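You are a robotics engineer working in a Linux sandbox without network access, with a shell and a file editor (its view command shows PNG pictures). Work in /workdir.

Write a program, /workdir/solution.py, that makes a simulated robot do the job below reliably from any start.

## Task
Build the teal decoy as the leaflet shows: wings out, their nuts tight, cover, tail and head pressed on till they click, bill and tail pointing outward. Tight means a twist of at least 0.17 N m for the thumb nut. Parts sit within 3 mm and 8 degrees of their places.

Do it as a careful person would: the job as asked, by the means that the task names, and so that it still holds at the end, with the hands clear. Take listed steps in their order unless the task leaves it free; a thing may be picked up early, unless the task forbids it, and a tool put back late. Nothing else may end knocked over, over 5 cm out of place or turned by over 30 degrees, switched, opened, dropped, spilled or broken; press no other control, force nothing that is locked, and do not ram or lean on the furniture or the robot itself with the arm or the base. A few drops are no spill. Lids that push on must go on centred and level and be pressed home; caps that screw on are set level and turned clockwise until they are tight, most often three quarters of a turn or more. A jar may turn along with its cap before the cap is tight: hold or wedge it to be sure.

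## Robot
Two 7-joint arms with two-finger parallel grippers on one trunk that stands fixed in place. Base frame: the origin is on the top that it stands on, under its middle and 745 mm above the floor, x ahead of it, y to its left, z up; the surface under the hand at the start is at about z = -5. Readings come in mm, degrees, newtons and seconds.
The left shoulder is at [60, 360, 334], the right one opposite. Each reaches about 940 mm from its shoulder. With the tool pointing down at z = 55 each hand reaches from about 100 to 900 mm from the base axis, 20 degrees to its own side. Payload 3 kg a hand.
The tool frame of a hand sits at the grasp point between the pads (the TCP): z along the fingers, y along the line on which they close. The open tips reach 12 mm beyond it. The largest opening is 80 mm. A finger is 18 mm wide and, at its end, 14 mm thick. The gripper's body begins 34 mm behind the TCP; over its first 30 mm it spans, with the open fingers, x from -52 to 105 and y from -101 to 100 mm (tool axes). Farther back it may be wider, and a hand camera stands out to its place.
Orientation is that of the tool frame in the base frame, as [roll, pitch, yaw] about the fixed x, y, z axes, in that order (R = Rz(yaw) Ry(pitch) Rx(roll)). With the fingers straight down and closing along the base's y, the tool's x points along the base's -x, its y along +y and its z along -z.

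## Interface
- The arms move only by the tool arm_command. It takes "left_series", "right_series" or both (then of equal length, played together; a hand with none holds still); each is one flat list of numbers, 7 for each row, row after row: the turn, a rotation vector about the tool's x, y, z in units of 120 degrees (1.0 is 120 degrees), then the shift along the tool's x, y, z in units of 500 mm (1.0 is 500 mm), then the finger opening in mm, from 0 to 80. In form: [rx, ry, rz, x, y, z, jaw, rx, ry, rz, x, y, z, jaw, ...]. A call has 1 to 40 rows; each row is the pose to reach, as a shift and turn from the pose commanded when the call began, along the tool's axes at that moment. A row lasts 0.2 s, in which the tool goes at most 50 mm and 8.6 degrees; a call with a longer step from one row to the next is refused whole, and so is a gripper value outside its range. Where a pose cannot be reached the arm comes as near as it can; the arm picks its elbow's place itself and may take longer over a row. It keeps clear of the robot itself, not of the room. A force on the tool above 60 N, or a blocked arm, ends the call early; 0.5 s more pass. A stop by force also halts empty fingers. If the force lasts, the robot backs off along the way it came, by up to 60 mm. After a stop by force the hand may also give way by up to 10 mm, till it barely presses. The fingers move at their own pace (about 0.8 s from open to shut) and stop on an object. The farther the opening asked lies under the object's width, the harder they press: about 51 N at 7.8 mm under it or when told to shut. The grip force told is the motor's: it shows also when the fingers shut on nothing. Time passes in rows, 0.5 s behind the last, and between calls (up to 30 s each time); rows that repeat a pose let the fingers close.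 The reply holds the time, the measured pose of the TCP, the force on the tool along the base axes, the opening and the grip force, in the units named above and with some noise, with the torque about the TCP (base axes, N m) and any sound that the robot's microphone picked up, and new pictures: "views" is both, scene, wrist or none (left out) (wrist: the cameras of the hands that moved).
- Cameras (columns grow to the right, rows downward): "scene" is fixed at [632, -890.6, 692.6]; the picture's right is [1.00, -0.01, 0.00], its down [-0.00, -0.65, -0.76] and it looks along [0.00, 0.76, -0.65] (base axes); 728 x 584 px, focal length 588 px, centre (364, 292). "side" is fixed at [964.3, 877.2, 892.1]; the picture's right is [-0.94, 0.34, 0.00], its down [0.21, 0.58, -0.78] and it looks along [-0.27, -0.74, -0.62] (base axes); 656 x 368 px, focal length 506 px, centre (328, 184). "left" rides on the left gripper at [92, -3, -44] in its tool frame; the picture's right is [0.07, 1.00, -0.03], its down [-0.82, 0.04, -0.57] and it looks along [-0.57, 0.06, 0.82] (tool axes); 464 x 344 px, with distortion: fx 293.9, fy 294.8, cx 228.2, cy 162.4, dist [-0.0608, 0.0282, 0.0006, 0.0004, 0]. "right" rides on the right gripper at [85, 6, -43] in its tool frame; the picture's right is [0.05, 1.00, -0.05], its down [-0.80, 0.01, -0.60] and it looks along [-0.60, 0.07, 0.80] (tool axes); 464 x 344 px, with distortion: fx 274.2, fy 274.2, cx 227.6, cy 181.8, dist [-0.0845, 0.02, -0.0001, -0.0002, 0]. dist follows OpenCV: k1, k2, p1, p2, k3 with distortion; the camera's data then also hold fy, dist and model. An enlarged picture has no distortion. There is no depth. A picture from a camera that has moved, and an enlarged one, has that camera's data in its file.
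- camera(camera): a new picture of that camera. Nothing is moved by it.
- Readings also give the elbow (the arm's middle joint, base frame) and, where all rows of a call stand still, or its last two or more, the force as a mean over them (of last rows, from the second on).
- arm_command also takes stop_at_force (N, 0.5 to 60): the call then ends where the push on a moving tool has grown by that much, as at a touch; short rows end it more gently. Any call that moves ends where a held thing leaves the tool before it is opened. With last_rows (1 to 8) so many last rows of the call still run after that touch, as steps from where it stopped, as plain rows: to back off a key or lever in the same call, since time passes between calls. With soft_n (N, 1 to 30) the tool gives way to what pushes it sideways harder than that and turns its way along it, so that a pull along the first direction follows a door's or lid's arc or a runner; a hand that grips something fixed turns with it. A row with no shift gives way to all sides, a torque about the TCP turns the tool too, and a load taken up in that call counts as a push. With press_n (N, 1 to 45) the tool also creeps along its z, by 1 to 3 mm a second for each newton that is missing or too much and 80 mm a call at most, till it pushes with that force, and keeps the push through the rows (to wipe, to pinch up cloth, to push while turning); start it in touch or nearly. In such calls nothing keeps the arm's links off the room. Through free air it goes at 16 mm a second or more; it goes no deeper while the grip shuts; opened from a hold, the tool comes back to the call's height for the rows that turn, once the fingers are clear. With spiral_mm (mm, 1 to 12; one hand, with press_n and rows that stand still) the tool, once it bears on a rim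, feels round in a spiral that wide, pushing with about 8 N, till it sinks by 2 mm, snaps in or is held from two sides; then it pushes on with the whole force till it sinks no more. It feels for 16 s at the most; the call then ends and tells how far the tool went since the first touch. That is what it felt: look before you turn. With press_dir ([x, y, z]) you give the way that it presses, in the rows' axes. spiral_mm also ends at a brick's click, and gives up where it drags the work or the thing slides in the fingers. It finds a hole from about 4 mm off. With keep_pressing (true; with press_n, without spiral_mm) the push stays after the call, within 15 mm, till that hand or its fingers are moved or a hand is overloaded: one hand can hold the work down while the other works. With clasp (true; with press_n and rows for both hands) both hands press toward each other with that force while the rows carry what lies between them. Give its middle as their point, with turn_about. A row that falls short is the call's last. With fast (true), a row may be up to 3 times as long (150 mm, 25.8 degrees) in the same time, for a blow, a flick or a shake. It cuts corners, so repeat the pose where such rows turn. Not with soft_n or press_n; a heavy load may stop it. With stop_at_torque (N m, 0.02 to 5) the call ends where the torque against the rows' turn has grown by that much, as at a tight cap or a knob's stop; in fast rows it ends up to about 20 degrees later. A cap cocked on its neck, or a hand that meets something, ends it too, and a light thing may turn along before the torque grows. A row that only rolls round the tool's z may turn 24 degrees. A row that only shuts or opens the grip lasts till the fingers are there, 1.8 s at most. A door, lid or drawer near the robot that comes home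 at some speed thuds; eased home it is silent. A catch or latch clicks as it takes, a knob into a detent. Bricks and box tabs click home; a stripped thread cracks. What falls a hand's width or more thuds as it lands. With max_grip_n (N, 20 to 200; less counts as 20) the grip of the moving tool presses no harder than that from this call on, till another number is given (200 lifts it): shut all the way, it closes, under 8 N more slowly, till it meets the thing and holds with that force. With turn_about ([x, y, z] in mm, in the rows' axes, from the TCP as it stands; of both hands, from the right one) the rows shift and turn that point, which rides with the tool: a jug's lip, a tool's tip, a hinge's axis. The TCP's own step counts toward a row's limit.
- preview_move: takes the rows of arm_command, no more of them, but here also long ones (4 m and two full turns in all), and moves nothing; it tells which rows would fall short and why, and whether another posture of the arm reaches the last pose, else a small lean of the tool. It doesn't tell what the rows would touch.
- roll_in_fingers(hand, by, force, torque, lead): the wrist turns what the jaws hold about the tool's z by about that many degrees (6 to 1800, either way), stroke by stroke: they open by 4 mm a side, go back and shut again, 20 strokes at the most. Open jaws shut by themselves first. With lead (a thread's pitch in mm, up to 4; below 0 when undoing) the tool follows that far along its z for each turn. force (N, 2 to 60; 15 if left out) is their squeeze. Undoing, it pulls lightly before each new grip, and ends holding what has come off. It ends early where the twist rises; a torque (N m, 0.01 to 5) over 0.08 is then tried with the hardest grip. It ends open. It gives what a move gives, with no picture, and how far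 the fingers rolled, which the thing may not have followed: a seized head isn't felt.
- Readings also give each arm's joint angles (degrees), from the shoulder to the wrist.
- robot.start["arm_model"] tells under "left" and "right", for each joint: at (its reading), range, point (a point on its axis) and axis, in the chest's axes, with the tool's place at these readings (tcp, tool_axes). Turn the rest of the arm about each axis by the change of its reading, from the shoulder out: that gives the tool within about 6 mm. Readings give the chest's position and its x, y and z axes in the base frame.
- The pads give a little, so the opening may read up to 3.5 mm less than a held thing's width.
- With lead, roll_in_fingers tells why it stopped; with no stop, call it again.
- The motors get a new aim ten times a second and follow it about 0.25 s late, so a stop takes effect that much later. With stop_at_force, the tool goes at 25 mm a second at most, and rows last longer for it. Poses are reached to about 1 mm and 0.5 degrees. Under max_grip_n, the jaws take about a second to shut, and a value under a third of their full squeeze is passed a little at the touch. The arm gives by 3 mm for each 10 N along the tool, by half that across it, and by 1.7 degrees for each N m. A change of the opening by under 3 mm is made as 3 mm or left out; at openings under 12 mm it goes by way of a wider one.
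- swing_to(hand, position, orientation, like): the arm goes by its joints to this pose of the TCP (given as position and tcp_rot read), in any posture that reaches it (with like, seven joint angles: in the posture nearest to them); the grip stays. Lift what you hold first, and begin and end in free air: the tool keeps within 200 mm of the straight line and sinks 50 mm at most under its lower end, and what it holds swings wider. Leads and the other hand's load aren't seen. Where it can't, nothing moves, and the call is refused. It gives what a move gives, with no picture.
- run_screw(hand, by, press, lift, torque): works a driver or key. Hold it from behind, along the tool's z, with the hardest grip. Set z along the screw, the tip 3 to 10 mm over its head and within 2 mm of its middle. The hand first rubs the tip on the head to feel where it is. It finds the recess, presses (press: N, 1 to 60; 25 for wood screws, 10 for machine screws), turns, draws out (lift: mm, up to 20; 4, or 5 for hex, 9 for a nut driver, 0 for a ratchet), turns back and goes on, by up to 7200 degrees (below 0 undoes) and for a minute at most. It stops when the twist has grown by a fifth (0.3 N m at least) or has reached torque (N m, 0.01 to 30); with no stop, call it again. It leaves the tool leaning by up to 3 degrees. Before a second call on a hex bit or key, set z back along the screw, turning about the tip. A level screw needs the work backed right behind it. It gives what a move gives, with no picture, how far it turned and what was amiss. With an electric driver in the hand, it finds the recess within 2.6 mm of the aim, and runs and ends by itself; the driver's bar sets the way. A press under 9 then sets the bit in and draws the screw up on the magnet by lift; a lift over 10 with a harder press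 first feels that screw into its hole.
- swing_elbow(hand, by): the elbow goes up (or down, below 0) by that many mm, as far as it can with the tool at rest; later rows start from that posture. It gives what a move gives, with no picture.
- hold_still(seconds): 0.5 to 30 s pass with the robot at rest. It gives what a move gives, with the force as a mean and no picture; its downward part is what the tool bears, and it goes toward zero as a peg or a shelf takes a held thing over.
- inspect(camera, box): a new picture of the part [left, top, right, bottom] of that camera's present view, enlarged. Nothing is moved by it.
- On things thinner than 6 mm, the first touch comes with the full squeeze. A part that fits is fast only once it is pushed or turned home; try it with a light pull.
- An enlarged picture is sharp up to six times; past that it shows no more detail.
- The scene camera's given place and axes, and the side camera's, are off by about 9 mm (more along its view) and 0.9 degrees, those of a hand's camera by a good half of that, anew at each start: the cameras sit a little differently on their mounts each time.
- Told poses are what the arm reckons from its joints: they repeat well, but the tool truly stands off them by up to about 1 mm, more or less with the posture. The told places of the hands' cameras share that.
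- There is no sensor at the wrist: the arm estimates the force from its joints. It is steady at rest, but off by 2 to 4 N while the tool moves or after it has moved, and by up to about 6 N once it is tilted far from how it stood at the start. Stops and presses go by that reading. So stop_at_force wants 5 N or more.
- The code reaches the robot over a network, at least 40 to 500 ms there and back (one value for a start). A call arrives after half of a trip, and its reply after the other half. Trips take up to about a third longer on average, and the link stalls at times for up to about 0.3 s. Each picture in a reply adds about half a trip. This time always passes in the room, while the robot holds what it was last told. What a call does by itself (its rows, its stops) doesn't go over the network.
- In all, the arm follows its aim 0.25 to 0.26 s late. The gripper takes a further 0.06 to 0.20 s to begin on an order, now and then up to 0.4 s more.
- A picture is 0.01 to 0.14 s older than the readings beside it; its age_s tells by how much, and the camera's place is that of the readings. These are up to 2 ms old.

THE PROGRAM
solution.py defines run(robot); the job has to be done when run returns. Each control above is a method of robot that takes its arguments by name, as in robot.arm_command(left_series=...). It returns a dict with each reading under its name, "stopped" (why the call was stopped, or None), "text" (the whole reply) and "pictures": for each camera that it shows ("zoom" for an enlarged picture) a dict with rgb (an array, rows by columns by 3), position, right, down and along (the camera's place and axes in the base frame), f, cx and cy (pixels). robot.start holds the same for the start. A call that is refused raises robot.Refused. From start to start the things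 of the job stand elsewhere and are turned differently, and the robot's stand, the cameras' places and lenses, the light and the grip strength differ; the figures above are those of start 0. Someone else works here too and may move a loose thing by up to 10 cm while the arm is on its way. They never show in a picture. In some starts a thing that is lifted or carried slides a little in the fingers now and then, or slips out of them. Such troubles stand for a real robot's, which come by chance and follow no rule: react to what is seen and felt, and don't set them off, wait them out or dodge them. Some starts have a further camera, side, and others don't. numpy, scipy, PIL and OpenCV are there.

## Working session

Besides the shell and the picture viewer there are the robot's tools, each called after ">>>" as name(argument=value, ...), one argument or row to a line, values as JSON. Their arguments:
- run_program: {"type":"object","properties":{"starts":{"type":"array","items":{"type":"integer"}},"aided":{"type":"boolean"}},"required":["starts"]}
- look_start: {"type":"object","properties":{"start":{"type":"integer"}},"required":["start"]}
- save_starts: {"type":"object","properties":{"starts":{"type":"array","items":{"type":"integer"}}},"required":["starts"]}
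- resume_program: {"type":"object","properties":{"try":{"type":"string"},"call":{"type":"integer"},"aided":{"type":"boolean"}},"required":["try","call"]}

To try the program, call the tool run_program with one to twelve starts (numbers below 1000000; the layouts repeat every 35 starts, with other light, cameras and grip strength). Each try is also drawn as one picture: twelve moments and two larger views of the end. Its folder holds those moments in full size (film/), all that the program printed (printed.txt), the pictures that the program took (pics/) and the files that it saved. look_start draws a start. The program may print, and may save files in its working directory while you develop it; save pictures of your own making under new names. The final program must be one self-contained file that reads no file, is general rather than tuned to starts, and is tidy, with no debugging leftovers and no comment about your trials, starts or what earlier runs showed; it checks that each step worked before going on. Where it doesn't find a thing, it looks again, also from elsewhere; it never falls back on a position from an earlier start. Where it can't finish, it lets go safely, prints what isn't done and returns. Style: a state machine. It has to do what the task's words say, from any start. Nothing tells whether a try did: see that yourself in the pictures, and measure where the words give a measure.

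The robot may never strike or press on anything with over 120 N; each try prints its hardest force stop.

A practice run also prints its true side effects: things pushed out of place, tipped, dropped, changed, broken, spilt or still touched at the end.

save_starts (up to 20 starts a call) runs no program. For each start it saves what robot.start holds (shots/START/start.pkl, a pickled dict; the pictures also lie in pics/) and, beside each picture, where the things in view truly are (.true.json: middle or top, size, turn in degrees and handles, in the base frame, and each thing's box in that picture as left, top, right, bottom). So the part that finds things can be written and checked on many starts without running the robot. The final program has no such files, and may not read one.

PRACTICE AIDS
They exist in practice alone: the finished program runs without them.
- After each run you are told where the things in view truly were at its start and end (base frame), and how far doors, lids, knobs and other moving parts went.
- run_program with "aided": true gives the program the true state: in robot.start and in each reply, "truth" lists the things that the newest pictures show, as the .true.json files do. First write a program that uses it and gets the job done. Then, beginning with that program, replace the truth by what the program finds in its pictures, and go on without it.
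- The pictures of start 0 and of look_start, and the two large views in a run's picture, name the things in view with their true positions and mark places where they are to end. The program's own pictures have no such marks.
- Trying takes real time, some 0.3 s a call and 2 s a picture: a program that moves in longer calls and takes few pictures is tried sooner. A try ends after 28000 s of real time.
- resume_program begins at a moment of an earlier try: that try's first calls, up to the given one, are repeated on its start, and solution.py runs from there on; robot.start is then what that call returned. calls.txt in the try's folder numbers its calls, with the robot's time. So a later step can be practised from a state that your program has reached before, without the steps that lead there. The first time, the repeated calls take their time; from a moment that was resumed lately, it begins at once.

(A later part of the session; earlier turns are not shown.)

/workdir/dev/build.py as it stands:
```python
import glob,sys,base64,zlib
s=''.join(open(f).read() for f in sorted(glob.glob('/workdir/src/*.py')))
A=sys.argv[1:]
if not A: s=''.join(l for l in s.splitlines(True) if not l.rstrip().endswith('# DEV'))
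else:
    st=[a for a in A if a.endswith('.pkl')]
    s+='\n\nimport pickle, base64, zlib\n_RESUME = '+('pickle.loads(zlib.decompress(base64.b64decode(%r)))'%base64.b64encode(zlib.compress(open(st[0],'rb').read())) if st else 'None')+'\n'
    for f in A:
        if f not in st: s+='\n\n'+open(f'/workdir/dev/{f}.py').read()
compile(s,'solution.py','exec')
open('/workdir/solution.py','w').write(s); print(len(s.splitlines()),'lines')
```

View /workdir/runs/040_start248/film.png

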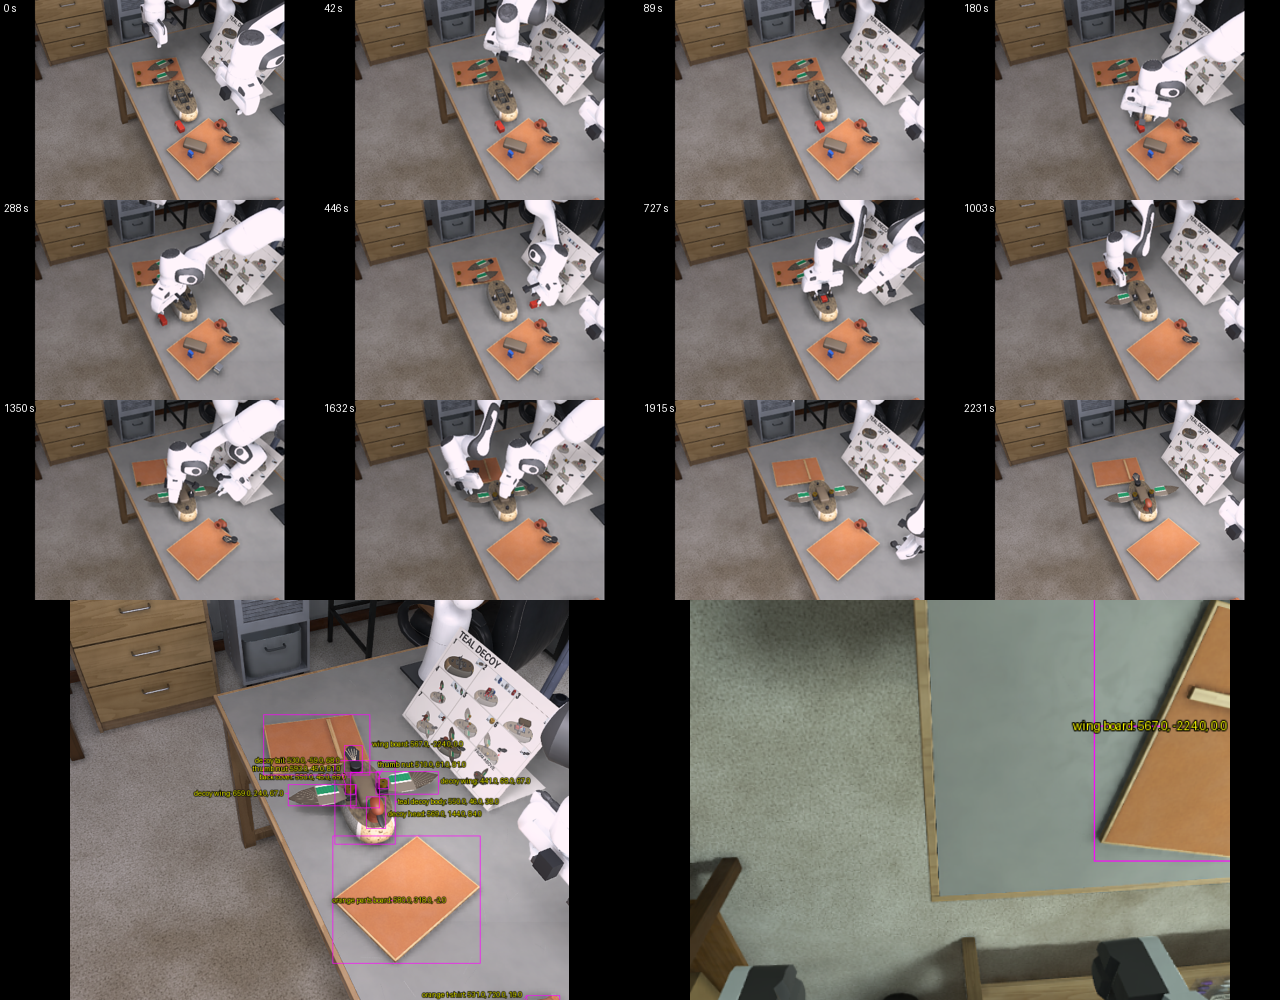

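```bash
cd /workdir && rm -rf tmp/src_040 && cp -r src tmp/src_040 && python3 dev/build.py && awk 'length>120' solution.py | wc -l && grep -n "DEV\|truth\|open(\|pickle\|import " solution.py; sed -n 1,460p solution.py
```

```text
2141 lines
0
13:import collections
14:import enum
15:import functools
16:import itertools
18:import cv2
19:import numpy as np
20:from scipy.optimize import least_squares
21:from scipy.spatial import cKDTree
22:from scipy.spatial.distance import cdist
23:from scipy.spatial.transform import Rotation
"""Builds the teal decoy: electronics, cover, wings, thumb nuts, tail and head, in the leaflet's order.

Every thing is found by fitting its shape to the edges in the hand cameras' pictures.  The state machine
(Job, at the end) surveys the table and then takes each part through

    CHOOSE > EXAMINE > PLAN > PICK > ALIGN > SEAT > CHECK,

with HAND_OVER, SET_ASIDE, DRAG or SHOVE for a part that lies badly, and with PRESS or SCREW and TIGHTEN until
it is fast.  Any trouble leads to RECOVER and SEARCH, which look again, and too many troubles to GIVE_UP.

Lengths are in mm, angles in degrees unless said otherwise, and poses are 4 x 4 matrices in the base frame.
"""
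import collections
import enum
import functools
import itertools

import cv2
import numpy as np
from scipy.optimize import least_squares
from scipy.spatial import cKDTree
from scipy.spatial.distance import cdist
from scipy.spatial.transform import Rotation

HANDS = ('left', 'right')
SIDE = {'left': 1, 'right': -1}
X, Y, Z = np.eye(3)


# ---------------------------------------------------------------- poses

def unit(v):
    v = np.asarray(v, float)
    return v / np.maximum(np.linalg.norm(v, axis=-1, keepdims=True), 1e-12)


def frame(position=(0, 0, 0), axes=None):
    T = np.eye(4)
    T[:3, 3] = position
    if axes is not None:
        T[:3, :3] = axes
    return T


def shift(x=0.0, y=0.0, z=0.0):
    return frame((x, y, z))


def spin(radians):
    return cv2.Rodrigues(np.asarray(radians, float))[0]


def turn(axis, degrees):
    return frame(axes=spin(np.radians(degrees) * np.asarray(axis)))


def invert(T):
    return frame(-T[:3, :3].T @ T[:3, 3], T[:3, :3].T)


def carry(T, points):
    return np.asarray(points, float) @ T[:3, :3].T + T[:3, 3]


def rotvec(R):
    return Rotation.from_matrix(R[:3, :3]).as_rotvec()


def nudge(T, twist):
    """Shifts a pose and turns it (radians) about its own origin, both along the base axes."""
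    return frame(T[:3, 3] + twist[:3], spin(twist[3:]) @ T[:3, :3])


def twist_between(A, B):
    return np.r_[B[:3, 3] - A[:3, 3], rotvec(B[:3, :3] @ A[:3, :3].T)]


def gap(A, B):
    """Distance and angle between two poses."""
    twist = twist_between(A, B)
    return np.linalg.norm(twist[:3]), np.degrees(np.linalg.norm(twist[3:]))


def heading(v):
    return np.degrees(np.arctan2(v[1], v[0]))


def lean(v):
    """Angle of a unit vector from straight up."""
    return np.degrees(np.arccos(np.clip(v[2], -1, 1)))


def wrap(degrees, period=360):
    return (degrees + period / 2) % period - period / 2


def spread(xy, z, tilt, yaw):
    """Standard deviations of a twist."""
    return np.r_[xy, xy, z, np.radians([tilt, tilt, yaw])]


# ---------------------------------------------------------------- shapes

SOFT = 0.1   # weight of a rounded edge, whose place in a picture depends on the light
# For each tint, the mix of red, green and blue that it has more of than what lies around it.
CONTRAST = {'black': (-1, 0, 0.65), 'ink': (-1, -1, -1), 'red': (0.7, -1, 0), 'blue': (-1, 0, 0.7),
            'green': (-1, 0.7, 0), 'label': (0, 1, 0)}


class Solid:
    """A convex solid lofted through rings that run counter-clockwise, seen from the last one."""

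    def __init__(self, rings, tint=None, soft_rings=(), soft_ribs=(), weight=1.0, seamless=()):
        self.rings, self.tint, self.weight = np.asarray(rings, float), tint, weight
        self.soft, self.seamless = (list(soft_rings), list(soft_ribs)), list(seamless)
        V = self.rings
        W = np.roll(V, -1, 1)
        side = unit(np.cross(W[1:] - V[:-1], V[1:] - W[:-1]))
        cap = np.broadcast_to(unit(np.cross(V, W).sum((0, 1))), V[:1].shape)
        faces = np.concatenate([-cap, side, cap])
        hoops = np.stack([V, W, faces[:-1], faces[1:]], 2)
        hoops[self.seamless, :, 1] = V[self.seamless]
        ribs = np.stack([V[:-1], V[1:], np.roll(side, 1, 1), side], 2)
        creases = [((e[:, :, 2] * e[:, :, 3]).sum(-1) < 0.8).astype(float) for e in (hoops, ribs)]
        creases[0][self.soft[0]] = SOFT
        creases[1][:, self.soft[1]] = SOFT
        self.edges = np.concatenate([hoops.reshape(-1, 4, 3), ribs.reshape(-1, 4, 3)])
        self.creases = np.concatenate([c.ravel() for c in creases])
        self.outward = np.zeros((len(self.edges), 3))
        self.normals = np.vstack([side.reshape(-1, 3), -cap[0, :1], cap[0, :1]])
        corners = V.reshape(-1, 3)
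        self.offsets = (corners @ self.normals.T).max(0)
        self.middle = (corners.min(0) + corners.max(0)) / 2
        self.radius = np.linalg.norm(corners - self.middle, axis=1).max()

    def moved(self, T):
        return Solid(carry(T, self.rings), self.tint, *self.soft, self.weight, self.seamless)

    def hides(self, points, eye, margin=-0.12):
        """Which of the points lie in or behind the solid, grown by the margin."""
        rays = unit(eye - points)
        hidden = np.zeros(len(points), bool)
        near = np.linalg.norm(np.cross(self.middle - points, rays), axis=1) < self.radius + 2 * abs(margin)
        room = self.offsets + margin - points[near] @ self.normals.T
        rate = rays[near] @ self.normals.T + 1e-12
        steps = room / rate
        hidden[near] = np.where(rate < 0, steps, 0).max(1) < np.where(rate > 0, steps, 1e9).min(1)
        return hidden

    def skin(self, spacing):
        """Points spread over the surface."""
        V = np.concatenate([self.rings, self.rings[:, :1]], 1)
        bottom, top = (np.broadcast_to(self.rings[k].mean(0), V[:1].shape) for k in (0, -1))
        V = np.concatenate([bottom, V, top])
        for _ in range(2):
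            counts = np.ceil(np.linalg.norm(np.diff(V, axis=0), axis=2).max(1) / (0.6 * spacing))
            V = np.concatenate([np.linspace(a, b, int(n) + 1) for a, b, n in zip(V, V[1:], counts)])
            V = V.transpose(1, 0, 2)
        points = V.reshape(-1, 3)
        points = points[np.argsort(-np.linalg.norm(points - self.middle, axis=1))]
        return points[np.unique(np.floor(points / spacing), axis=0, return_index=True)[1]]


class Mark:
    """A printed line or the lip of a hole, seen from the side that its normal points to."""

    def __init__(self, points, normal, closed=True, weight=1.0, tint=None):
        self.points, self.normal = np.asarray(points, float), unit(normal)
        self.closed, self.weight, self.tint = closed, weight, tint
        a, b = self.points, np.roll(self.points, -1, 0)
        n = np.broadcast_to(self.normal, a.shape)
        self.edges = np.stack([a, b, n, n], 1)[:None if closed else -1]
        self.creases = np.ones(len(self.edges))
        outward = np.cross(b - a, n)
        self.outward = (outward * np.sign((outward * (a - a.mean(0))).sum()))[:len(self.edges)] * closed

    def moved(self, T):
        return Mark(carry(T, self.points), self.normal @ T[:3, :3].T, self.closed, self.weight, self.tint)


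class Shape:
    """A thing made of solids and marks."""

    def __init__(self, pieces):
        self.pieces = pieces
        self.solids = [p for p in pieces if isinstance(p, Solid)]
        self.edges = np.concatenate([p.edges for p in pieces])
        self.creases = np.concatenate([p.creases for p in pieces])
        self.weights = np.concatenate([np.full(len(p.edges), p.weight) for p in pieces])
        self.outward = np.concatenate([p.outward for p in pieces])
        self.contrast = np.concatenate([np.tile(CONTRAST.get(p.tint, (0, 0, 0)), (len(p.edges), 1)) for p in pieces])
        self.pale = all(s.tint == 'grey' for s in self.solids)
        self.corners = np.concatenate([s.rings.reshape(-1, 3) for s in self.solids])
        self.low, self.high = self.corners.min(0), self.corners.max(0)
        self.middle = (self.low + self.high) / 2
        self.radius = np.linalg.norm(self.corners - self.middle, axis=1).max()
        self.skins = {}

    def moved(self, T):
        return Shape([p.moved(T) for p in self.pieces])

    def scaled(self, factor):
        return self.moved(np.diag([factor, factor, factor, 1]))

    def skin(self, spacing=4.0):
        if spacing not in self.skins:
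            self.skins[spacing] = np.concatenate([s.skin(spacing) for s in self.solids])
        return self.skins[spacing]

    def girth(self):
        """The widest ring of all its solids."""
        return max((ring for s in self.solids for ring in s.rings), key=lambda ring: np.ptp(ring, axis=0).sum())

    def hides(self, points, eye, margin=-0.12):
        return np.any([s.hides(points, eye, margin) for s in self.solids], axis=0)

    def outline(self, eye, count):
        """Samples of the edges seen from the eye: edge numbers, fractions along them, weights, ways out."""
        a, b, n0, n1 = self.edges.transpose(1, 0, 2)
        sight = unit(eye - (a + b) / 2)
        f0, f1 = (n0 * sight).sum(1), (n1 * sight).sum(1)
        weights = self.weights * np.where(f0 * f1 < 0, 1, self.creases * (np.minimum(f0, f1) > 0.12))
        lengths = np.linalg.norm(np.cross(b - a, sight), axis=1) * weights ** 0.25
        ends = np.cumsum(lengths)
        along = (np.arange(count) + 0.5) / count * ends[-1]
        index = np.searchsorted(ends, along)
        fraction = 1 - (ends[index] - along) / lengths[index]
        seen = ~self.hides(self.on_edges(index, fraction), eye)
        outward = self.outward + (f0 * f1 < 0)[:, None] * (n0 * abs(f1)[:, None] + n1 * abs(f0)[:, None])
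        return index[seen], fraction[seen], weights[index[seen]], outward[index[seen]]

    def on_edges(self, index, fraction):
        a, b = self.edges[index, 0], self.edges[index, 1]
        return a + fraction[:, None] * (b - a)


def circle(radius, z=0.0, sides=32):
    a = np.arange(sides) * 2 * np.pi / sides
    return np.c_[radius * np.cos(a), radius * np.sin(a), np.full(sides, z)]


def rectangle(x0, x1, y0, y1, z=0.0):
    return np.array([[x0, y0, z], [x1, y0, z], [x1, y1, z], [x0, y1, z]], float)


def block(x0, x1, y0, y1, z0, z1, tint=None, weight=1.0):
    return Solid([rectangle(x0, x1, y0, y1, z) for z in (z0, z1)], tint, weight=weight)


def lathe(profile, tint=None, weight=1.0, seamless=()):
    return Solid([circle(r, z) for r, z in profile], tint, weight=weight, seamless=seamless)


def ellipsoid(radii, tint=None, weight=1.0):
    rings = np.array([circle(np.cos(a), np.sin(a), 28) for a in np.radians(np.linspace(-84, 84, 15))])
    return Solid(rings * radii, tint, weight=weight)


def rounded_box(dx, dy, z0, z1, r, tint=None, flat_foot=False, weight=1.0):
    a = np.radians(np.arange(4)[:, None] * 90 + np.linspace(0, 90, 5)).ravel()
    hubs = np.repeat([[1, 1], [-1, 1], [-1, -1], [1, -1]], 5, 0) * [dx / 2 - r, dy / 2 - r]
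    arc = np.radians([0, 22.5, 45, 67.5, 88])
    foot = [(r, z0)] if flat_foot else [(r * np.cos(e), z0 + r - r * np.sin(e)) for e in arc[::-1]]
    profile = foot + [(r * np.cos(e), z1 - r + r * np.sin(e)) for e in arc]
    rings = [np.c_[hubs + w * np.c_[np.cos(a), np.sin(a)], np.full(20, z)] for w, z in profile]
    return Solid(rings, tint, [-3] if flat_foot else [2, -3], [2, 7, 12, 17], weight)


# ---------------------------------------------------------------- the kit, at its nominal size

DECK = 64.0                  # height of the body's deck; the body's frame lies on it, with x toward the tail
POST_X, POST_Y, PEG_X = -8.62, 43.3, 85.65
POCKETS = {'battery': (-43.08, -12.61, 14.28), 'motor': (-6.1, 21.53, 16.66), 'receiver': (29.45, 43.57, 12.83)}
FOOT = circle(55)            # the patch of table that the body rests on, however it is turned
PITCH = 1.0                  # of the studs' thread
SNUG, TIGHT = 0.08, 0.17     # twists of a nut, in N m
BOARD = 12.0                 # thickness of the boards that parts may lie on


def body_shape():
    a = np.arange(48) * 2 * np.pi / 48
    oval = np.c_[np.cos(a), np.sin(a)]
    oval = np.sign(oval) * abs(oval) ** 0.8 * [135, 65.5]
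    girths = (0.869, -DECK), (0.963, -52), (1, -33.6), (0.978, -15), (0.886, 0)
    pieces = [Solid([np.c_[oval * k - [0.94, 0], np.full(48, z)] for k, z in girths], soft_rings=[-1], weight=0.1)]
    pieces += [Mark(rectangle(x0, x1, -y, y), Z, tint='black') for x0, x1, y in POCKETS.values()]
    post = [rounded_box(27.08, 23.31, 0, 7.67, 2.57, 'black', flat_foot=True),
            rounded_box(10.07, 10.07, 7.67, 19.28, 0.8, flat_foot=True, weight=0.3),
            lathe([(2.76, 19.28), (2.76, 31.2), (1.76, 32.4)], weight=0.3)]
    for side, peg in ((-1, 8.57), (1, 5.66)):
        pieces += [rounded_box(97.18, 2.82, 0, 4.43, 0.8, 'black', flat_foot=True).moved(shift(y=side * 20.24)),
                   rounded_box(2.82, 43.3, 0, 4.43, 0.8, 'black', flat_foot=True).moved(shift(side * 47.18)),
                   lathe([(peg, 0), (peg, 9.8), (peg - 1.37, 11.37)], 'black').moved(shift(side * PEG_X))]
        pieces += [piece.moved(shift(POST_X, side * POST_Y)) for piece in post]
    return Shape(pieces)


def leaflet_shape(margin=0):
    return Shape([block(-305, -8, -210 - margin, 210 + margin, 0, 1, 'label').moved(turn(Y, 60))])


def box_shape(dx, dy, height, tint):
    x, y = dx / 2, dy / 2
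    label = Mark(rectangle(1.9 - x, x - 1.9, height - 22.7, height - 12.05, y + 0.22)[:, [0, 2, 1]], Y, tint='label')
    line = Mark(rectangle(1 - y, y - 1, height - 8.85, height - 7.65, x + 0.1)[:, [2, 0, 1]], X, tint='ink')
    return Shape([rounded_box(dx, dy, 0, height, 1.5, tint)]
                 + [mark.moved(turn(Z, a)) for mark in (label, line) for a in (0, 180)])


def cover_shape():
    shell = rounded_box(103.8, 49.95, 0, 23.15, 8.62, flat_foot=True)
    return Shape([Solid(shell.rings), Mark(rectangle(-48.9, 48.9, -22, 22), -Z, weight=0.3)])


def wing_shape(side):
    blade = np.array([[-15.93, 12.42], [-25.51, 44.89], [-25.33, 77.01], [-8.22, 129.64], [12.93, 156.08],
                      [31.91, 121.6], [40.4, 82.36], [38.6, 33.72], [17.64, 11.77]])[::-side] * [1, side]
    near, far = side * 26.03, side * 80.97
    return Shape([rounded_box(26.77, 24.52, 0, 13.61, 1.41),
                  Solid([np.c_[blade, np.full(9, z)] for z in (6.75, 8.25)]),
                  Mark(rectangle(-5.33, 5.33, -5.33, 5.33, 13.61), Z, tint='ink'),
                  Mark(rectangle(-5.33, 5.33, -5.33, 5.33), -Z, tint='ink', weight=0.3),
                  Mark(rectangle(11.04, 34.85, near, far, 8.25), Z, tint='green'),
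                  Mark(rectangle(11.04, 4.7, near, far, 8.25), Z, closed=False)])


def nut_shape():
    return Shape([lathe([(12.08, 4.8), (12.08, 14.45)]), lathe([(8.21, 0), (8.21, 4.8)]),
                  Mark(circle(3.17, 14.45), Z, tint='ink'), Mark(circle(4.19), -Z)])


def tail_shape():
    half = np.array([[7.78, 11.01], [40.22, 21.06], [54.84, 11.5]])
    fan = np.vstack([half * [1, -1], [62.23, 0], half[::-1]])
    return Shape([lathe([(15.33, 0), (15.33, 15.57), (13.78, 17.32)]),
                  Solid([np.c_[fan, z + 0.311 * fan[:, 0]] for z in (8.42, 9.92)])])


def head_shape():
    pieces = [lathe([(20.12, 0), (17.64, 6)], seamless=[1]), lathe([(17.64, 6), (16.26, 14.14)], seamless=[0, 1]),
              lathe([(16.26, 14.14), (16.39, 34)]), Mark(circle(10.32), -Z, tint='ink'),
              ellipsoid([26.73, 18.18, 20.14]).moved(shift(-2.87, 0, 42.28)),
              ellipsoid([4.23, 8.03, 22.49], 'ink').moved(shift(-38.65, 0, 33.63) @ turn(Y, 76.11))]
    for side in (1, -1):
        patch = shift(5.82, side * 14.3, 45.67) @ turn(Z, -side * 8.84) @ turn(Y, 93.99)
        pieces += [ellipsoid([2.73] * 3, 'ink').moved(shift(-11.4, side * 15.59, 47.18)),
                   ellipsoid([6.34, 3.76, 12.56], 'green').moved(patch)]
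    return Shape(pieces)


class Grasp:
    """A pose of the tool in a part's frame; firm says that the part can be put in place from it."""

    def __init__(self, pose, width, cost, firm):
        self.pose, self.width, self.cost, self.firm = pose, width, cost, firm


def pinch(point, closing, width, firm=False, cost=0.0):
    """Where the pads may bite on a part and along which line; the fingers may come from any side of it."""
    closing = spin(np.radians(closing) * Z) @ X if np.isscalar(closing) else closing
    approach = -Z if abs(closing[2]) < 0.5 else Y
    return frame(point, np.c_[np.cross(closing, approach), closing, approach]), width, firm, cost


class Part:
    """One part of the kit: what it is like, where it belongs and where it is now.

    place is its origin on the body and turns are the yaws that fit there; depth is how far it sinks from
    the first touch; fastening is 'rest', 'click' or 'screw'; ups are its axes that may point up as it
    lies, and odd_ups those that may after a fall; twins are the turns about its middle that leave it
    looking much the same.
    """

    def __init__(self, name, shape, scale, place, turns, depth, fastening, pinches, colour, ups, odd_ups, twins=()):
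        self.name, self.shape, self.depth, self.fastening = name, shape.scaled(scale), depth * scale, fastening
        self.goals = [frame(np.multiply(place, scale)) @ turn(Z, a) for a in turns]
        self.colour, self.ups, self.any_ups = colour, unit(ups), unit(ups + odd_ups)
        self.twins = [frame(self.shape.middle) @ T @ frame(-self.shape.middle) for T in (np.eye(4), *twins)]
        self.grasps = [grasp for T, width, firm, cost in pinches
                       for grasp in self.grasps_about(frame(T[:3, 3] * scale, T[:3, :3]), width * scale, firm, cost)]
        self.pose, self.mounted = None, False
        self.fast = fastening == 'rest'   # whether it needs no more pressing or turning

    def squared(self, pose):
        """The same pose; a nut on its rim is turned about its axis so that one of its pinches is level."""
        on_rim = self.fastening == 'screw' and abs(pose[2, 2]) < 0.98
        return pose @ turn(Z, heading(pose[2]) + 90) if on_rim else pose

    def releases(self, grasp):
        """How the hand may stand to the part once it has put it down: a nut that is let go askew falls flat."""
        slips = (-30, 30) if self.fastening == 'screw' else ()
        poses = [grasp.pose @ shift(z=7) @ turn(Y, a) @ shift(z=-7) for a in slips]
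        return [grasp] + [Grasp(pose, grasp.width, 3, False) for pose in poses]

    def grasps_about(self, bite, width, firm, cost):
        for angle in (*range(-180, 180, 15), -5, 5):
            T = bite @ turn(Y, angle) @ shift(z=-7)
            x, y, z = carry(invert(T), self.shape.skin(1.5)).T
            between = y[(abs(x) < 9.5) & (z > -6) & (z < 12.5)]
            if len(between) == 0 or abs(np.ptp(between) - width) > 5:
                continue
            T = T @ shift(y=(between.min() + between.max()) / 2)
            for pose in (T, T @ turn(Z, 180)):
                if box_distance(hand_boxes(width + 7, swept=True), carry(invert(pose), self.shape.skin())) > 0.5:
                    yield Grasp(pose, np.ptp(between), cost, firm and abs(angle) <= 30)


def bare_body(scale):
    """The body as a thing to be held, by the foot of a wing's post."""
    pinches = [pinch((POST_X, side * POST_Y, 6.7), X, 27.1) for side in (1, -1)]
    return Part('body', body_shape(), scale, (0, 0, 0), (0,), 0, 'rest', pinches, 'brown', [Z], [])


def kit(scale):
    """The parts in the order of the leaflet's steps."""
    parts = []
    for name, dx, dy, height, colour in (('battery', 29.78, 27.82, 55.96, 'red'), ('motor', 26.9, 32.65, 44.2, 'grey'),
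                                         ('receiver', 13.45, 24.98, 34.59, 'blue')):
        depth = height - 17.1
        pinches = [pinch((0, 0, z), axis, width, z > height - 5, cost) for z in (height - 3, height / 2, 9)
                   for axis, width, cost in ((Y, dy, 0), (X, dx, 0.3))]
        pinches += [pinch((0, 0, height / 2), Z, height, cost=1)]
        parts.append(Part(name, box_shape(dx, dy, height, colour), scale, (np.mean(POCKETS[name][:2]), 0, -depth),
                          (0, 180), depth, 'rest', pinches, colour, [Z, X, Y], [X + Z / 3, Y + Z / 3, X + Y],
                          [turn(X, 180), turn(Z, 90), turn(Z, 90) @ turn(X, 180)]))
    pinches = [pinch((x, 0, 10), Y, 50, abs(x) < 25, abs(x) / 30) for x in (-30, -18, 0, 18, 30)]
    pinches += [pinch((x, y, 11.6), Z, 23.2, cost=2) for x in (-30, 30) for y in (-12, 12)]
    parts.append(Part('cover', cover_shape(), scale, (0, 0, 0), (0, 180), 4.4, 'click', pinches, 'brown', [Z],
                      [-Z, Y, Z + Y / 4], [turn(X, 180)]))
    for side, name in ((1, 'right wing'), (-1, 'left wing')):
        pinches = [pinch((0, 0, z), X, 26.8, z > 5, cost) for z, cost in ((4, 0), (8, 0), (11, 0.7), (13, 2))]
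        pinches += [pinch((x, 0, 14.1), Y, 24.5, cost=2 + abs(x) / 5) for x in (-5, 0, 5)]
        pinches += [pinch((x, side * y, 7.5), Z, 1.5) for x, y in ((-10, 65), (25, 85))]
        parts.append(Part(name, wing_shape(side), scale, (POST_X, side * POST_Y, 7.67), (0,), 11.6, 'rest', pinches,
                          'brown', [Z, Z + 0.3 * Y, Z - 0.3 * Y], [-Z, Z + 0.3 * X, Z - 0.3 * X]))
    pinches = [pinch((0, 0, z), a, 24.2, z > 10) for a in range(0, 180, 30) for z in (11.5, 7)]
    for side, name in ((1, 'right nut'), (-1, 'left nut')):
        parts.append(Part(name, nut_shape(), scale, (POST_X, side * POST_Y, 21.28), range(0, 360, 30), 11.1, 'screw',
                          pinches, 'brass', [Z, X], [X + 0.8 * Z], [turn(X, 180)]))
    pinches = [pinch((0, 0, z), 90 + a, 30.7, z > 6, abs(a) / 20 + abs(z - 9) / 5)
               for z, a in ((9, 0), (9, 20), (9, -20), (12.5, 0), (5.5, 0))]
    pinches += [pinch((x, y, 9.2 + 0.311 * x), unit([-0.311, 0, 1]), 1.5, cost=1)
                for x, y in ((52, 0), (47, 6), (47, -6))]
    pinches += [pinch((0, 0, 8.7), Z, 17.3, cost=1)]
    parts.append(Part('tail', tail_shape(), scale, (PEG_X, 0, 0), (0,), 11.4, 'click', pinches, 'black', [Z],
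                      [X / 6 - Z, X / 7 + Y, X / 7 - Y, Z - 0.6 * X]))
    for grasp in parts[-1].grasps:
        grasp.cost += 0.5 * (grasp.pose[0, 0] < 0)   # the hand's camera had best be on the fan's side
    pinches = [pinch((-2.9, 0, 39), Y, 36.5, True), pinch((-2.9, 0, 31), Z, 62.4, cost=3)]
    pinches += [pinch((0, 0, 15), a, 35) for a in range(0, 180, 15)]
    parts.append(Part('head', head_shape(), scale, (-PEG_X, 0, 0), (0,), 11.4, 'click', pinches, 'rust',
                      [Z] + [(0, y, z) for y in (1, -1) for z in (0.25, -0.07, -0.5)],
                      [-X, 0.6 * Y - X, -0.6 * Y - X, X / 4 + Y, X / 4 - Y, 0.7 * X + Z]))
    return parts


# ---------------------------------------------------------------- fitting shapes to pictures

GLARE = 245   # brightness from which on the edges of a pale thing are lost against the table
```

```bash
cd /workdir && sed -n 460,935p solution.py
```

```text
class View:
    """An enlarged (so undistorted) picture; mount corrects the pose that its camera reports."""

    def __init__(self, picture, mount, blockers=()):
        self.rgb, self.mount, self.blockers = picture['rgb'], mount, list(blockers)
        self.told = camera_pose(picture)
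        self.f, self.centre = picture['f'], np.array([picture['cx'], picture['cy']]) - 0.5
        self.size = np.array(self.rgb.shape[1::-1])
        self.smooth = cv2.GaussianBlur(self.rgb.astype(np.float32), (0, 0), 0.9)

    @property
    def pose(self):
        return self.told @ self.mount

    def project(self, points):
        local = carry(invert(self.pose), points)
        return self.f * local[..., :2] / np.maximum(local[..., 2:], 1) + self.centre

    def holds(self, pixels, border=3):
        return ((pixels > border) & (pixels < self.size - 1 - border)).all(-1)

    def shows(self, points, blockers=()):
        seen = self.holds(self.project(points))
        for shape, T in self.blockers + list(blockers):
            back = invert(T)
            seen &= ~shape.hides(carry(back, points), carry(back, self.pose[:3, 3]), 0.8)
        return seen


def showing(views, points, share=0.3):
    return [view for view in views if view.holds(view.project(points)).mean() > share]


def camera_pose(picture):
    axes = np.array([picture['right'], picture['down'], picture['along']]).T
    return frame(picture['position'], Rotation.from_matrix(axes).as_matrix())


def read(image, pixels):
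    where = np.ascontiguousarray(pixels, np.float32)
    return cv2.remap(image, where, None, cv2.INTER_LINEAR, borderMode=cv2.BORDER_REPLICATE)


class Match:
    """For samples of a shape's outline, the picture's edges that run alike within reach (mm)."""

    def __init__(self, shape, T, view, reach, blockers=(), count=260):
        self.view = view
        camera = view.pose
        index, fraction, weights, outward = shape.outline(carry(invert(T), camera[:3, 3]), count)
        points = carry(T, shape.on_edges(index, fraction))
        seen = view.shows(points, blockers)
        self.index, self.fraction, self.weights = index[seen], fraction[seen], weights[seen]
        self.points = points = points[seen]
        if len(points) == 0:
            return
        self.pixels = view.project(points)
        tangent = unit(view.project(carry(T, shape.on_edges(self.index, self.fraction + 0.01))) - self.pixels)
        across = tangent @ [[0, 1], [-1, 0]]
        local = carry(invert(camera), points)
        self.pixel = np.median(local[:, 2]) / view.f
        self.normals = np.c_[across, -(across * local[:, :2]).sum(1) / local[:, 2]] @ camera[:3, :3].T
        half = int(np.ceil(reach / self.pixel)) + 3
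        steps = np.arange(-half, half + 1)
        where = self.pixels[:, None] + steps[:, None] * across[:, None]
        lanes = np.array([read(view.smooth, where + t * tangent[:, None]) for t in (-3, -1.5, 0, 1.5, 3)])
        profile = np.average(lanes, 0, (1, 2, 2, 2, 1))
        self.weights = self.weights * np.where(shape.pale & (profile[:, half].min(1) > GLARE), 0.1, 1)
        rise = np.gradient(profile, axis=1)
        steep, stray = (rise ** 2).sum(-1), (((lanes[-1] - lanes[0]) / 6) ** 2).sum(-1)
        inside = shape.contrast[self.index] * np.sign((outward[seen] @ T[:3, :3].T * self.normals).sum(1))[:, None]
        fitting = np.where((rise * inside[:, None]).sum(-1) > 0, 0.3, 1)
        slope = np.sqrt(steep)
        before, here, after = slope[:, :-2], slope[:, 1:-1], slope[:, 2:]
        floor = 1.6 + 0.012 * profile.mean(-1)
        strength = (steep / (steep + floor ** 2) * (0.7 + 0.3 * slope / (slope + 8))
                    * (steep / (steep + stray + 1e-6)) ** 6 * fitting * view.holds(where, 1))[:, 1:-1]
        strength = strength * ((here >= before) & (here > after))
        place = steps[1:-1] + 0.5 * (after - before) / np.maximum(2 * here - before - after, 1e-6)
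        strongest = np.argsort(-strength, axis=1)[:, :min(6, half)]
        self.strengths = np.take_along_axis(strength, strongest, 1)
        self.offsets = np.clip(np.take_along_axis(place, strongest, 1), -half, half) * local[:, 2:] / view.f

    def slope_of(self, origin):
        """How the samples move across their edges with a twist about the origin."""
        return np.c_[self.normals, np.cross(self.points - origin, self.normals)]

    def support(self, moved=0.0, within=0.3):
        width = np.hypot(within, self.pixel) * np.where(self.weights < 0.5, 2, 1)
        miss = (self.offsets - np.reshape(moved, (-1, 1))) / width[:, None]
        return (self.strengths * np.exp(-0.5 * miss ** 2)).max(1)


def agree(matches, J, sigma, drift, reach, search):
    """The step of the unknowns that lays most samples on edges, given their spread and drift so far."""
    columns = min(m.offsets.shape[1] for m in matches)
    offsets = np.vstack([m.offsets[:, :columns] for m in matches])
    strengths = np.vstack([m.strengths[:, :columns] for m in matches])
    weights = np.concatenate([m.weights for m in matches])
    pixel = np.concatenate([np.full(len(m.points), m.pixel) for m in matches])

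    def settle(step, widths):
        for width in widths:
            width = np.hypot(width, 0.7 * pixel)
            miss = offsets - (J @ step)[:, None]
            odds = strengths ** 2 * np.exp(-0.5 * (miss / width[:, None]) ** 2)
            total = odds.sum(1)
            trust = weights * odds.max(1) / (odds.max(1) + 0.15) / (3 * width ** 2)
            goal = (odds * offsets).sum(1) / (total + 1e-9)
            step = np.linalg.solve(J.T * trust @ J + np.diag(sigma ** -2.0),
                                   J.T @ (trust * goal) - drift / sigma ** 2)
        merit = (np.sqrt(weights) * odds.max(1)).sum() - (((step + drift) / sigma) ** 2).sum()
        return merit, step

    widths = reach * np.array([0.5, 0.35, 0.25, 0.18, 0.12, 0.08, 0.08])
    results = [settle(np.zeros(len(sigma)), widths), settle(np.zeros(len(sigma)), widths[3:])]
    if search:
        scatter = np.linalg.inv(J.T @ J / len(J) / (0.3 * reach) ** 2 + np.diag(sigma ** -2.0))
        trials = np.random.default_rng(0).standard_normal((1500, len(sigma))) @ np.linalg.cholesky(scatter).T
        grid = np.linspace(-1.5 * reach, 1.5 * reach, 49)
        table = (strengths[:, None] * np.exp(-0.5 * ((offsets[:, None] - grid[:, None]) / (0.12 * reach)) ** 2)).max(2)
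        cells = np.clip(np.rint(trials @ J.T / (grid[1] - grid[0])).astype(int) + 24, 0, 48)
        merits = table[np.arange(len(J)), cells] @ np.sqrt(weights)
        results += [settle(trials[k], widths[3:]) for k in np.argsort(-merits)[:6]]
    return max(results, key=lambda r: r[0])[1]


ARM_ERROR = spread(0.35, 0.35, 0.06, 0.06)


def fit(shape, guess, views, sigma, reach=6.0, blockers=(), slack=1.0, mount_sigma=None, count=260):
    """Lays a shape on the pictures' edges; gives its pose, the share of its outline found, and its scale.

    Each picture may be off by the arm's error (times slack).  With mount_sigma the cameras' mounts are
    corrected in place and the shape's scale is found too.
    """
    centre = frame(shape.middle)
    start = guess @ centre
    T, scale, sized = start, 1.0, shape
    mounts = list({id(v.mount): v.mount for v in views}.values()) if mount_sigma is not None else []
    stations = list({tuple(np.round(v.told[:3, 3] / 4)) for v in views})
    slack = slack if len(stations) > 1 else 1e-3
    reaches = [reach, max(reach / 2, 2.0), 2.0, 1.5] if reach > 2 else [reach, 1.5]
    for reach in reaches:
        pose = T @ frame(-sized.middle)
        matches = [Match(sized, pose, v, reach + slack, blockers, count) for v in views]
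        matches = [m for m in matches if len(m.points) > 8]
        if not matches:
            return guess, 0.0, 1.0
        blocks = []
        for m in matches:
            camera = m.view.pose
            of_camera = -m.slope_of(camera[:3, 3])
            of_mount = np.c_[of_camera[:, :3] @ camera[:3, :3], of_camera[:, 3:] @ camera[:3, :3]]
            station = tuple(np.round(m.view.told[:3, 3] / 4))
            blocks.append(np.hstack([m.slope_of(T[:3, 3]), (m.normals * (m.points - T[:3, 3])).sum(1)[:, None]]
                                    + [of_mount * (m.view.mount is mount) for mount in mounts]
                                    + [of_camera * (station == s) for s in stations]))
        sigmas = np.r_[sigma, 0.03 if mounts else 1e-6, np.ravel([mount_sigma] * len(mounts)),
                       np.tile(slack * ARM_ERROR, len(stations))]
        drift = np.r_[twist_between(start, T), scale - 1, np.ravel([twist_between(np.eye(4), m) for m in mounts]),
                      np.zeros(6 * len(stations))]
        step = agree(matches, np.vstack(blocks), sigmas, drift, reach, search=reach > 2)
        T = nudge(T, step[:6])
        for j, mount in enumerate(mounts):
            mount[:] = mount @ nudge(np.eye(4), step[7 + 6 * j:13 + 6 * j])
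        if mounts:
            scale *= 1 + step[6]
            sized = shape.scaled(scale)
    found = np.concatenate([m.support(J @ step) for m, J in zip(matches, blocks)])
    weights = np.sqrt(np.concatenate([m.weights for m in matches]))
    return T @ frame(-sized.middle), found @ weights / (weights.sum() + 3), scale


def best(fits):
    return max(fits, key=lambda found: found[1])


def fit_part(part, guess, views, blockers, count=260):
    """The best fit of a loose part, among the ways round that look alike, and its merit."""
    for sigma, reach in ((spread(4, 4, 6, 6), 8), (spread(2, 2, 3, 3), 3)):
        fits = [fit(part.shape, guess @ twin, views, sigma, reach, blockers, count=count) for twin in part.twins]
        guess, merit, _ = best(fits)
    return part.squared(guess), merit


def fit_held(shape, guess, tool, views, blockers, slack):
    """The best fit of a part in the fingers, between which it may have slid and turned, and its merit."""
    def slid(T):
        for sigma, reach in ((spread(4, 4, 6, 5), 10), (spread(2, 2, 3, 3), 3)):
            T, share, _ = fit(shape, T, views, sigma, reach, blockers, slack)
        return T, share - 0.04

    as_taken = fit(shape, guess, views, spread(1, 1, 0.7, 0.7), 3, blockers, slack)[:2]
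    found, pads = best([as_taken] + [slid(guess @ turn(Z, a)) for a in range(-20, 21, 5)]), tool @ shift(z=7)
    for k, slide in enumerate(np.random.default_rng(0).standard_normal((160, 6)) * [4, 0, 4, 0.08, 0.35, 0.15]):
        if found[1] > 0.53:
            break
        start = pads @ nudge(np.eye(4), slide / (1 + k % 2)) @ invert(pads) @ (found[0] if k % 2 else guess)
        found = best([found, slid(start)])
    return found


def calibrate(shape, guess, views):
    """Finds the cameras' mounts (in place) from pictures of a level thing; gives its pose, merit and scale."""
    mounts = list({id(v.mount): v.mount for v in views}.values())
    mount_sigma = spread(5, 10, 0.6, 0.6)
    keys = np.array([[60, 0, 0], [-60, 0, 0], [0, 40, 10], [0, -40, 10]])
    sigma = np.r_[spread(20, 20, 0.01, 5), 0.03, np.tile(mount_sigma, len(mounts))]

    def misses(x, sightings):
        for mount, twist in zip(mounts, x[7:].reshape(-1, 6)):
            mount[:] = nudge(np.eye(4), twist)
        points = carry(nudge(guess, x[:6]), keys * (1 + x[6]))
        return np.r_[np.ravel([(v.project(points) - pixels) * 650 / v.f for v, pixels in sightings]), x / sigma]

    x = np.zeros(len(sigma))
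    for _ in range(3):
        sized, sightings = shape.scaled(1 + x[6]), []
        for view in views:
            T = fit(sized, nudge(guess, x[:6]), [view], spread(6, 6, 0.5, 1.5), reach=14)[0]
            T, merit, _ = fit(sized, T, [view], spread(8, 8, 0.5, 1), reach=4)
            if merit > 0.45:
                sightings.append((view, view.project(carry(T, keys * (1 + x[6])))))
        x = least_squares(misses, x, x_scale=sigma, loss='soft_l1', args=[sightings]).x
        misses(x, sightings)
    T, merit, scale = fit(shape.scaled(1 + x[6]), nudge(guess, x[:6]), views, spread(2, 2, 0.01, 1), reach=2,
                          mount_sigma=mount_sigma)
    return T, merit * len(sightings) / len(views), scale * (1 + x[6])


# ---------------------------------------------------------------- the arms

class Trouble(Exception):
    """A step did not come out as it should."""


PALM = np.array([[(-24, -105, -110), (24, 105, -31)], [(-35, -105, -110), (35, 105, -82)],
                 [(-56, -25, -83), (-20, 25, -35)], [(20, -14, -98), (90, 14, -52)],
                 [(62, -30, -80), (122, 30, -26)], [(-50, -50, -260), (50, 50, -100)],
                 [(20, 20, -145), (85, 85, -95)]], float)
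TIP = 12.0
FINGER = np.array([[(-9, 0, -6), (9, 14, TIP)], [(-10.5, 2, -14), (10.5, 20, -6)], [(-10.5, 9, -34), (10.5, 26, -14)]])
BALL = ellipsoid([1, 1, 1]).skin(0.3)
REST = np.array([0, 0, 0, 110, 0, 70, -45.0])
ROW_MM, ROW_DEGREES = 44, 7.4
STROKE = 45   # degrees through which a nut is twisted with the full grip
GIVE = np.array([0.18, 0.18, 0.35])   # mm for each newton on the tool


def hand_boxes(opening, shut=None, swept=False):
    """Boxes in the tool frame that hold the hand as it closes from opening to shut; swept, also its way in."""
    finger = FINGER + np.outer([opening if shut is None else shut, opening], Y) / 2
    boxes = np.concatenate([PALM, finger, np.sort(finger * [1, -1, 1], axis=1)])
    boxes[:, 0, 2] -= 70 * swept
    return boxes


def box_distance(boxes, points, cap=40.0):
    """Least distance between any of the boxes and any of the points, or the cap if that is less."""
    points = points[((points > boxes[:, 0].min(0) - cap) & (points < boxes[:, 1].max(0) + cap)).all(1)]
    beyond = np.maximum(np.maximum(boxes[:, 0] - points[:, None], points[:, None] - boxes[:, 1]), 0)
    return np.sqrt(np.einsum('ijk,ijk->ij', beyond, beyond).min(initial=cap ** 2))


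@functools.lru_cache(maxsize=None)
def hand_shape(opening):
    return Shape([block(*box.T.ravel()) for box in hand_boxes(opening)])


def line(start, end, step=ROW_MM, eased=True):
    """Poses along the straight way to the end, at most a step apart."""
    distance, angle = gap(start, end)
    count = int(max(distance / step, angle / ROW_DEGREES) * (np.pi / 2 if eased else 1)) + 1
    shares = np.arange(1, count + 1) / count
    twist = twist_between(start, end)
    return [nudge(start, s * twist) for s in (np.sin(shares * np.pi / 2) ** 2 if eased else shares)]


class Arm:
    """One arm with its hand and camera.  Both arms share the latest readings."""

    def __init__(self, robot, name, readings):
        self.robot, self.name, self.readings = robot, name, readings
        model = readings['arm_model'][name]
        chest = frame(readings['chest position'], np.transpose(readings['chest axes']))
        self.axes, self.points = unit(np.array(model['axis']) @ chest[:3, :3].T), carry(chest, model['point'])
        self.at, self.limits = np.array(model['at']), np.transpose(model['range'])
        self.tool = chest @ frame(model['tcp'], Rotation.from_matrix(np.transpose(model['tool_axes'])).as_matrix())
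        self.lens = robot.camera(camera=name)['pictures'][name]
        self.camera = invert(self.pose) @ camera_pose(self.lens)
        self.mount = np.eye(4)
        self.jaw = min(self.width, 80.0)
        self.part, self.grasp = None, None
        self.heard = ''

    @property
    def pose(self):
        axes = Rotation.from_euler('xyz', self.readings[self.name + '_tcp_rot'], degrees=True).as_matrix()
        return frame(self.readings[self.name + '_position'], axes)

    @property
    def joints(self):
        return np.array(self.readings[self.name + '_joint angles'])

    @property
    def width(self):
        return self.readings[self.name + '_width']

    @property
    def force(self):
        return np.array(self.readings[self.name + '_ft_force'])

    @property
    def clicked(self):
        """Whether something was heard to click home, and not to pop off again."""
        return any(sound in self.heard.split('pop')[-1] for sound in ('snap', 'click'))

    def forward(self, joints):
        """For rows of joint angles: the tool's poses, and the joints' axes and points."""
        T = np.tile(np.eye(4), (len(joints), 1, 1))
        axes, points = [], []
        for axis, point, angles in zip(self.axes, self.points, np.radians(joints - self.at).T):
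            axes.append(T[:, :3, :3] @ axis)
            points.append(T[:, :3, :3] @ point + T[:, :3, 3])
            T[:, :3, :3] = T[:, :3, :3] @ Rotation.from_rotvec(np.outer(angles, axis)).as_matrix()
            T[:, :3, 3] = points[-1] - T[:, :3, :3] @ point
        return T @ self.tool, np.stack(axes, 1), np.stack(points, 1)

    def solve(self, poses):
        """Joint angles, elbow up, for each pose, and their strain, which is infinite out of reach."""
        poses = np.asarray(poses)
        joints = np.tile(REST, (len(poses), 1))
        low, high = self.limits
        for k in range(24):
            T, axes, points = self.forward(joints)
            miss = np.c_[(poses[:, :3, 3] - T[:, :3, 3]) / 400, poses[:, :3, 2] - T[:, :3, 2]]
            J = np.concatenate([np.cross(axes, T[:, None, :3, 3] - points) / 400, np.cross(axes, T[:, None, :3, 2])], 2)
            pull = 0.05 * 0.7 ** k * np.array([0.15, 0.01, 1, 0.01, 0.15, 0.05, 1])
            slope = (J @ miss[:, :, None])[:, :, 0] - pull * np.radians(joints - REST)
            step = np.degrees(np.linalg.solve(J @ J.transpose(0, 2, 1) + np.diag(2 * pull), slope[:, :, None]))[:, :, 0]
            joints = np.clip(joints + step / np.maximum(abs(step).max(1, keepdims=True) / 20, 1), low, high)
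        roll = np.degrees(np.arctan2(*[(poses[:, :3, 0] * T[:, :3, k]).sum(1) for k in (1, 0)]))
        middle = (low + high) / 2
        joints[:, 6] = middle[6] + wrap(joints[:, 6] + roll * np.sign(self.axes[6] @ self.tool[:3, 2]) - middle[6])
        spare = np.c_[np.minimum(joints - low, high - joints), 3 * (joints[:, 3] - 32)]
        spare[:, 3] *= 2
        reached = (np.linalg.norm(miss, axis=1) < 0.004) & (spare.min(1) > 14)
        strain = ((20 / np.maximum(spare, 1)) ** 2).sum(1) + (joints[:, 2] / 60) ** 2 + (joints[:, 4] / 120) ** 2
        return joints, np.where(reached, strain, np.inf)

    def links(self, joints):
        """Middles and radii of balls that hold the arm from the shoulder to the wrist."""
        _, (axes,), (points,) = self.forward(joints[None])
        shoulder, elbow, wrist = points[[0, 3, 5]]
        middles = np.vstack([np.linspace(shoulder, elbow, 4)[1:], np.linspace(elbow, wrist, 5)[1:4],
                             wrist + np.outer([-45, 45], axes[5])])
        return middles, np.array([90, 100, 100, 90, 85, 95, 70, 70])

    def boxes(self):
        """Boxes in the tool frame that hold the hand and its load."""
        boxes = hand_boxes(max(self.width, self.jaw), self.width if self.part else min(self.width, self.jaw))
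        for solid in self.part.shape.solids if self.part else ():
            corners = carry(invert(self.grasp.pose), solid.rings.reshape(-1, 3))
            boxes = np.concatenate([boxes, [(corners.min(0), corners.max(0))]])
        return boxes

    def skin(self, pose=None, joints=None):
        """Points on the hand and the arm, as they stand or in another posture."""
        middles, radii = self.links(self.joints if joints is None else joints)
        hand = carry(self.pose if pose is None else pose, hand_shape(round(self.width)).skin(10))
        return np.vstack([hand, (middles[:, None] + radii[:, None, None] * BALL).reshape(-1, 3)])

    def call(self, control, **arguments):
        reply = getattr(self.robot, control)(**arguments)
        self.readings.update(reply)
        self.heard += reply.get('heard') or ''
        self.confirm_hold()
        return reply

    def confirm_hold(self):
        stop = self.readings.get('stopped') or ''
        told = 'left the tool' in stop and f'{self.name} hand' in stop
        if self.part and (told or self.width < self.grasp.width / 2 - 1):
            part, self.part = self.part, None
            part.pose, part.mounted = None, False
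            raise Trouble(f'the {part.name} slipped out of the {self.name} hand')

    def rows(self, poses):
        steps = [invert(self.pose) @ T for T in poses]
        numbers = [np.r_[np.degrees(rotvec(T)) / 120, T[:3, 3] / 500, self.jaw] for T in steps]
        return {self.name + '_series': np.ravel(numbers).tolist()}

    def follow(self, poses, **options):
        """Plays the poses as rows, in as many calls as they need; gives the last reply."""
        while True:
            count = next((k for k, T in enumerate(poses[:40]) if gap(self.pose, T)[1] > 160), 40)
            reply = self.call('arm_command', **self.rows(poses[:count]), **options)
            poses = poses[count:]
            if reply['stopped'] or not poses:
                return reply
            poses = line(self.pose, poses[0], eased=False) + poses[1:]

    def glide(self, target):
        """A straight move through free air."""
        self.sweep(line(self.pose, target))

    def sweep(self, poses):
        reply = self.follow(poses)
        if reply['stopped']:
            raise Trouble(f'the {self.name} arm was stopped: {reply["stopped"]}')

    def feel(self, target, force=8.0, step=2.0):
        """A slow straight move that ends at a touch; gives how far it stayed short of the target."""
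        way = unit(target[:3, 3] - self.pose[:3, 3])
        self.follow(line(self.pose, target, step, eased=False), stop_at_force=force)
        return (target[:3, 3] - self.pose[:3, 3]) @ way

    def push(self, newtons, tare, over=None):
        """One step toward a push straight down; the tool gives way to the side unless it is to stay over a pose."""
        step = (self.force - tare - newtons * Z) * GIVE
        if over is not None:
            step[:2] += 0.8 * (over - self.pose)[:2, 3]
        self.follow([frame(share * np.clip(step, -3.5, 3.5)) @ self.pose for share in (0.5, 1)])

    def bear_down(self, home, tare, most):
        """Pushes ever harder toward a pose, till something clicks or up to so many newtons."""
        for _ in range(14):
            newtons = self.force[2] - tare[2]
            if self.clicked or newtons > most or self.pose[2, 3] < home[2, 3] - 4:
                break
            self.push(newtons + 6.5, tare, home if self.width < 5 else None)

    def roll(self, degrees, squeeze, torque):
        """Turns a nut clockwise in the fingers; gives the degrees rolled and whether the twist reached the torque."""
        reply = self.call('roll_in_fingers', hand=self.name, by=degrees, force=squeeze, torque=torque, lead=PITCH)
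        self.jaw = self.width
        return reply['fingers rolled'], 'rose to the torque' in (reply['stopped'] or '')

    def unwind(self):
        """Rolls the tool by up to a quarter turn, away from the wrist's stop."""
        slack = np.clip(self.limits[:, 6].mean() - self.joints[6], -90, 90)
        self.glide(self.pose @ turn(Z, slack * np.sign(self.axes[6] @ self.tool[:3, 2])))

    def grip(self, opening):
        self.jaw = float(np.clip(opening, 0, 80))
        self.follow([self.pose] * 3)

    def vantage(self, point, distance, bearing, slant):
        """The tool's pose for a look at the point along a bearing, slanted from straight down."""
        camera = frame(point) @ turn(Z, bearing) @ turn(Y, -slant) @ frame(axes=np.c_[Y, X, -Z]) @ shift(z=-distance)
        return camera @ invert(self.camera)

    def box_round(self, points):
        """The part of this camera's view that holds the points."""
        local = carry(invert(self.pose @ self.camera @ self.mount), points)
        rays = np.clip(local[:, :2] / np.maximum(local[:, 2:], 5), -1, 1)
        rays *= 1 + self.lens['dist'][0] * (rays ** 2).sum(1, keepdims=True)
        pixels = rays * self.lens['f'] + [self.lens['cx'], self.lens['cy']]
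        return np.array([pixels.min(0), pixels.max(0)]) / self.lens['rgb'].shape[1::-1]

    def picture(self, box=((0, 0), (1, 1))):
        """An enlarged picture; the box's corners are given as shares of the view."""
        low, high = np.clip(box, 0, 1)
        half = np.maximum(high - low, 0.15) / 2
        middle = np.clip((low + high) / 2, half, 1 - half)
        corners = np.array([middle - half, middle + half]) * (np.array(self.lens['rgb'].shape[1::-1]) - 1)
        return self.robot.inspect(camera=self.name, box=[int(v) for v in corners.ravel()])['pictures']['zoom']


# ---------------------------------------------------------------- what stands where, and plans

# An arm with a grasp on a part at some pose of the part, and the room that the hand has there.
Hold = collections.namedtuple('Hold', 'cost arm grasp pose room')
```

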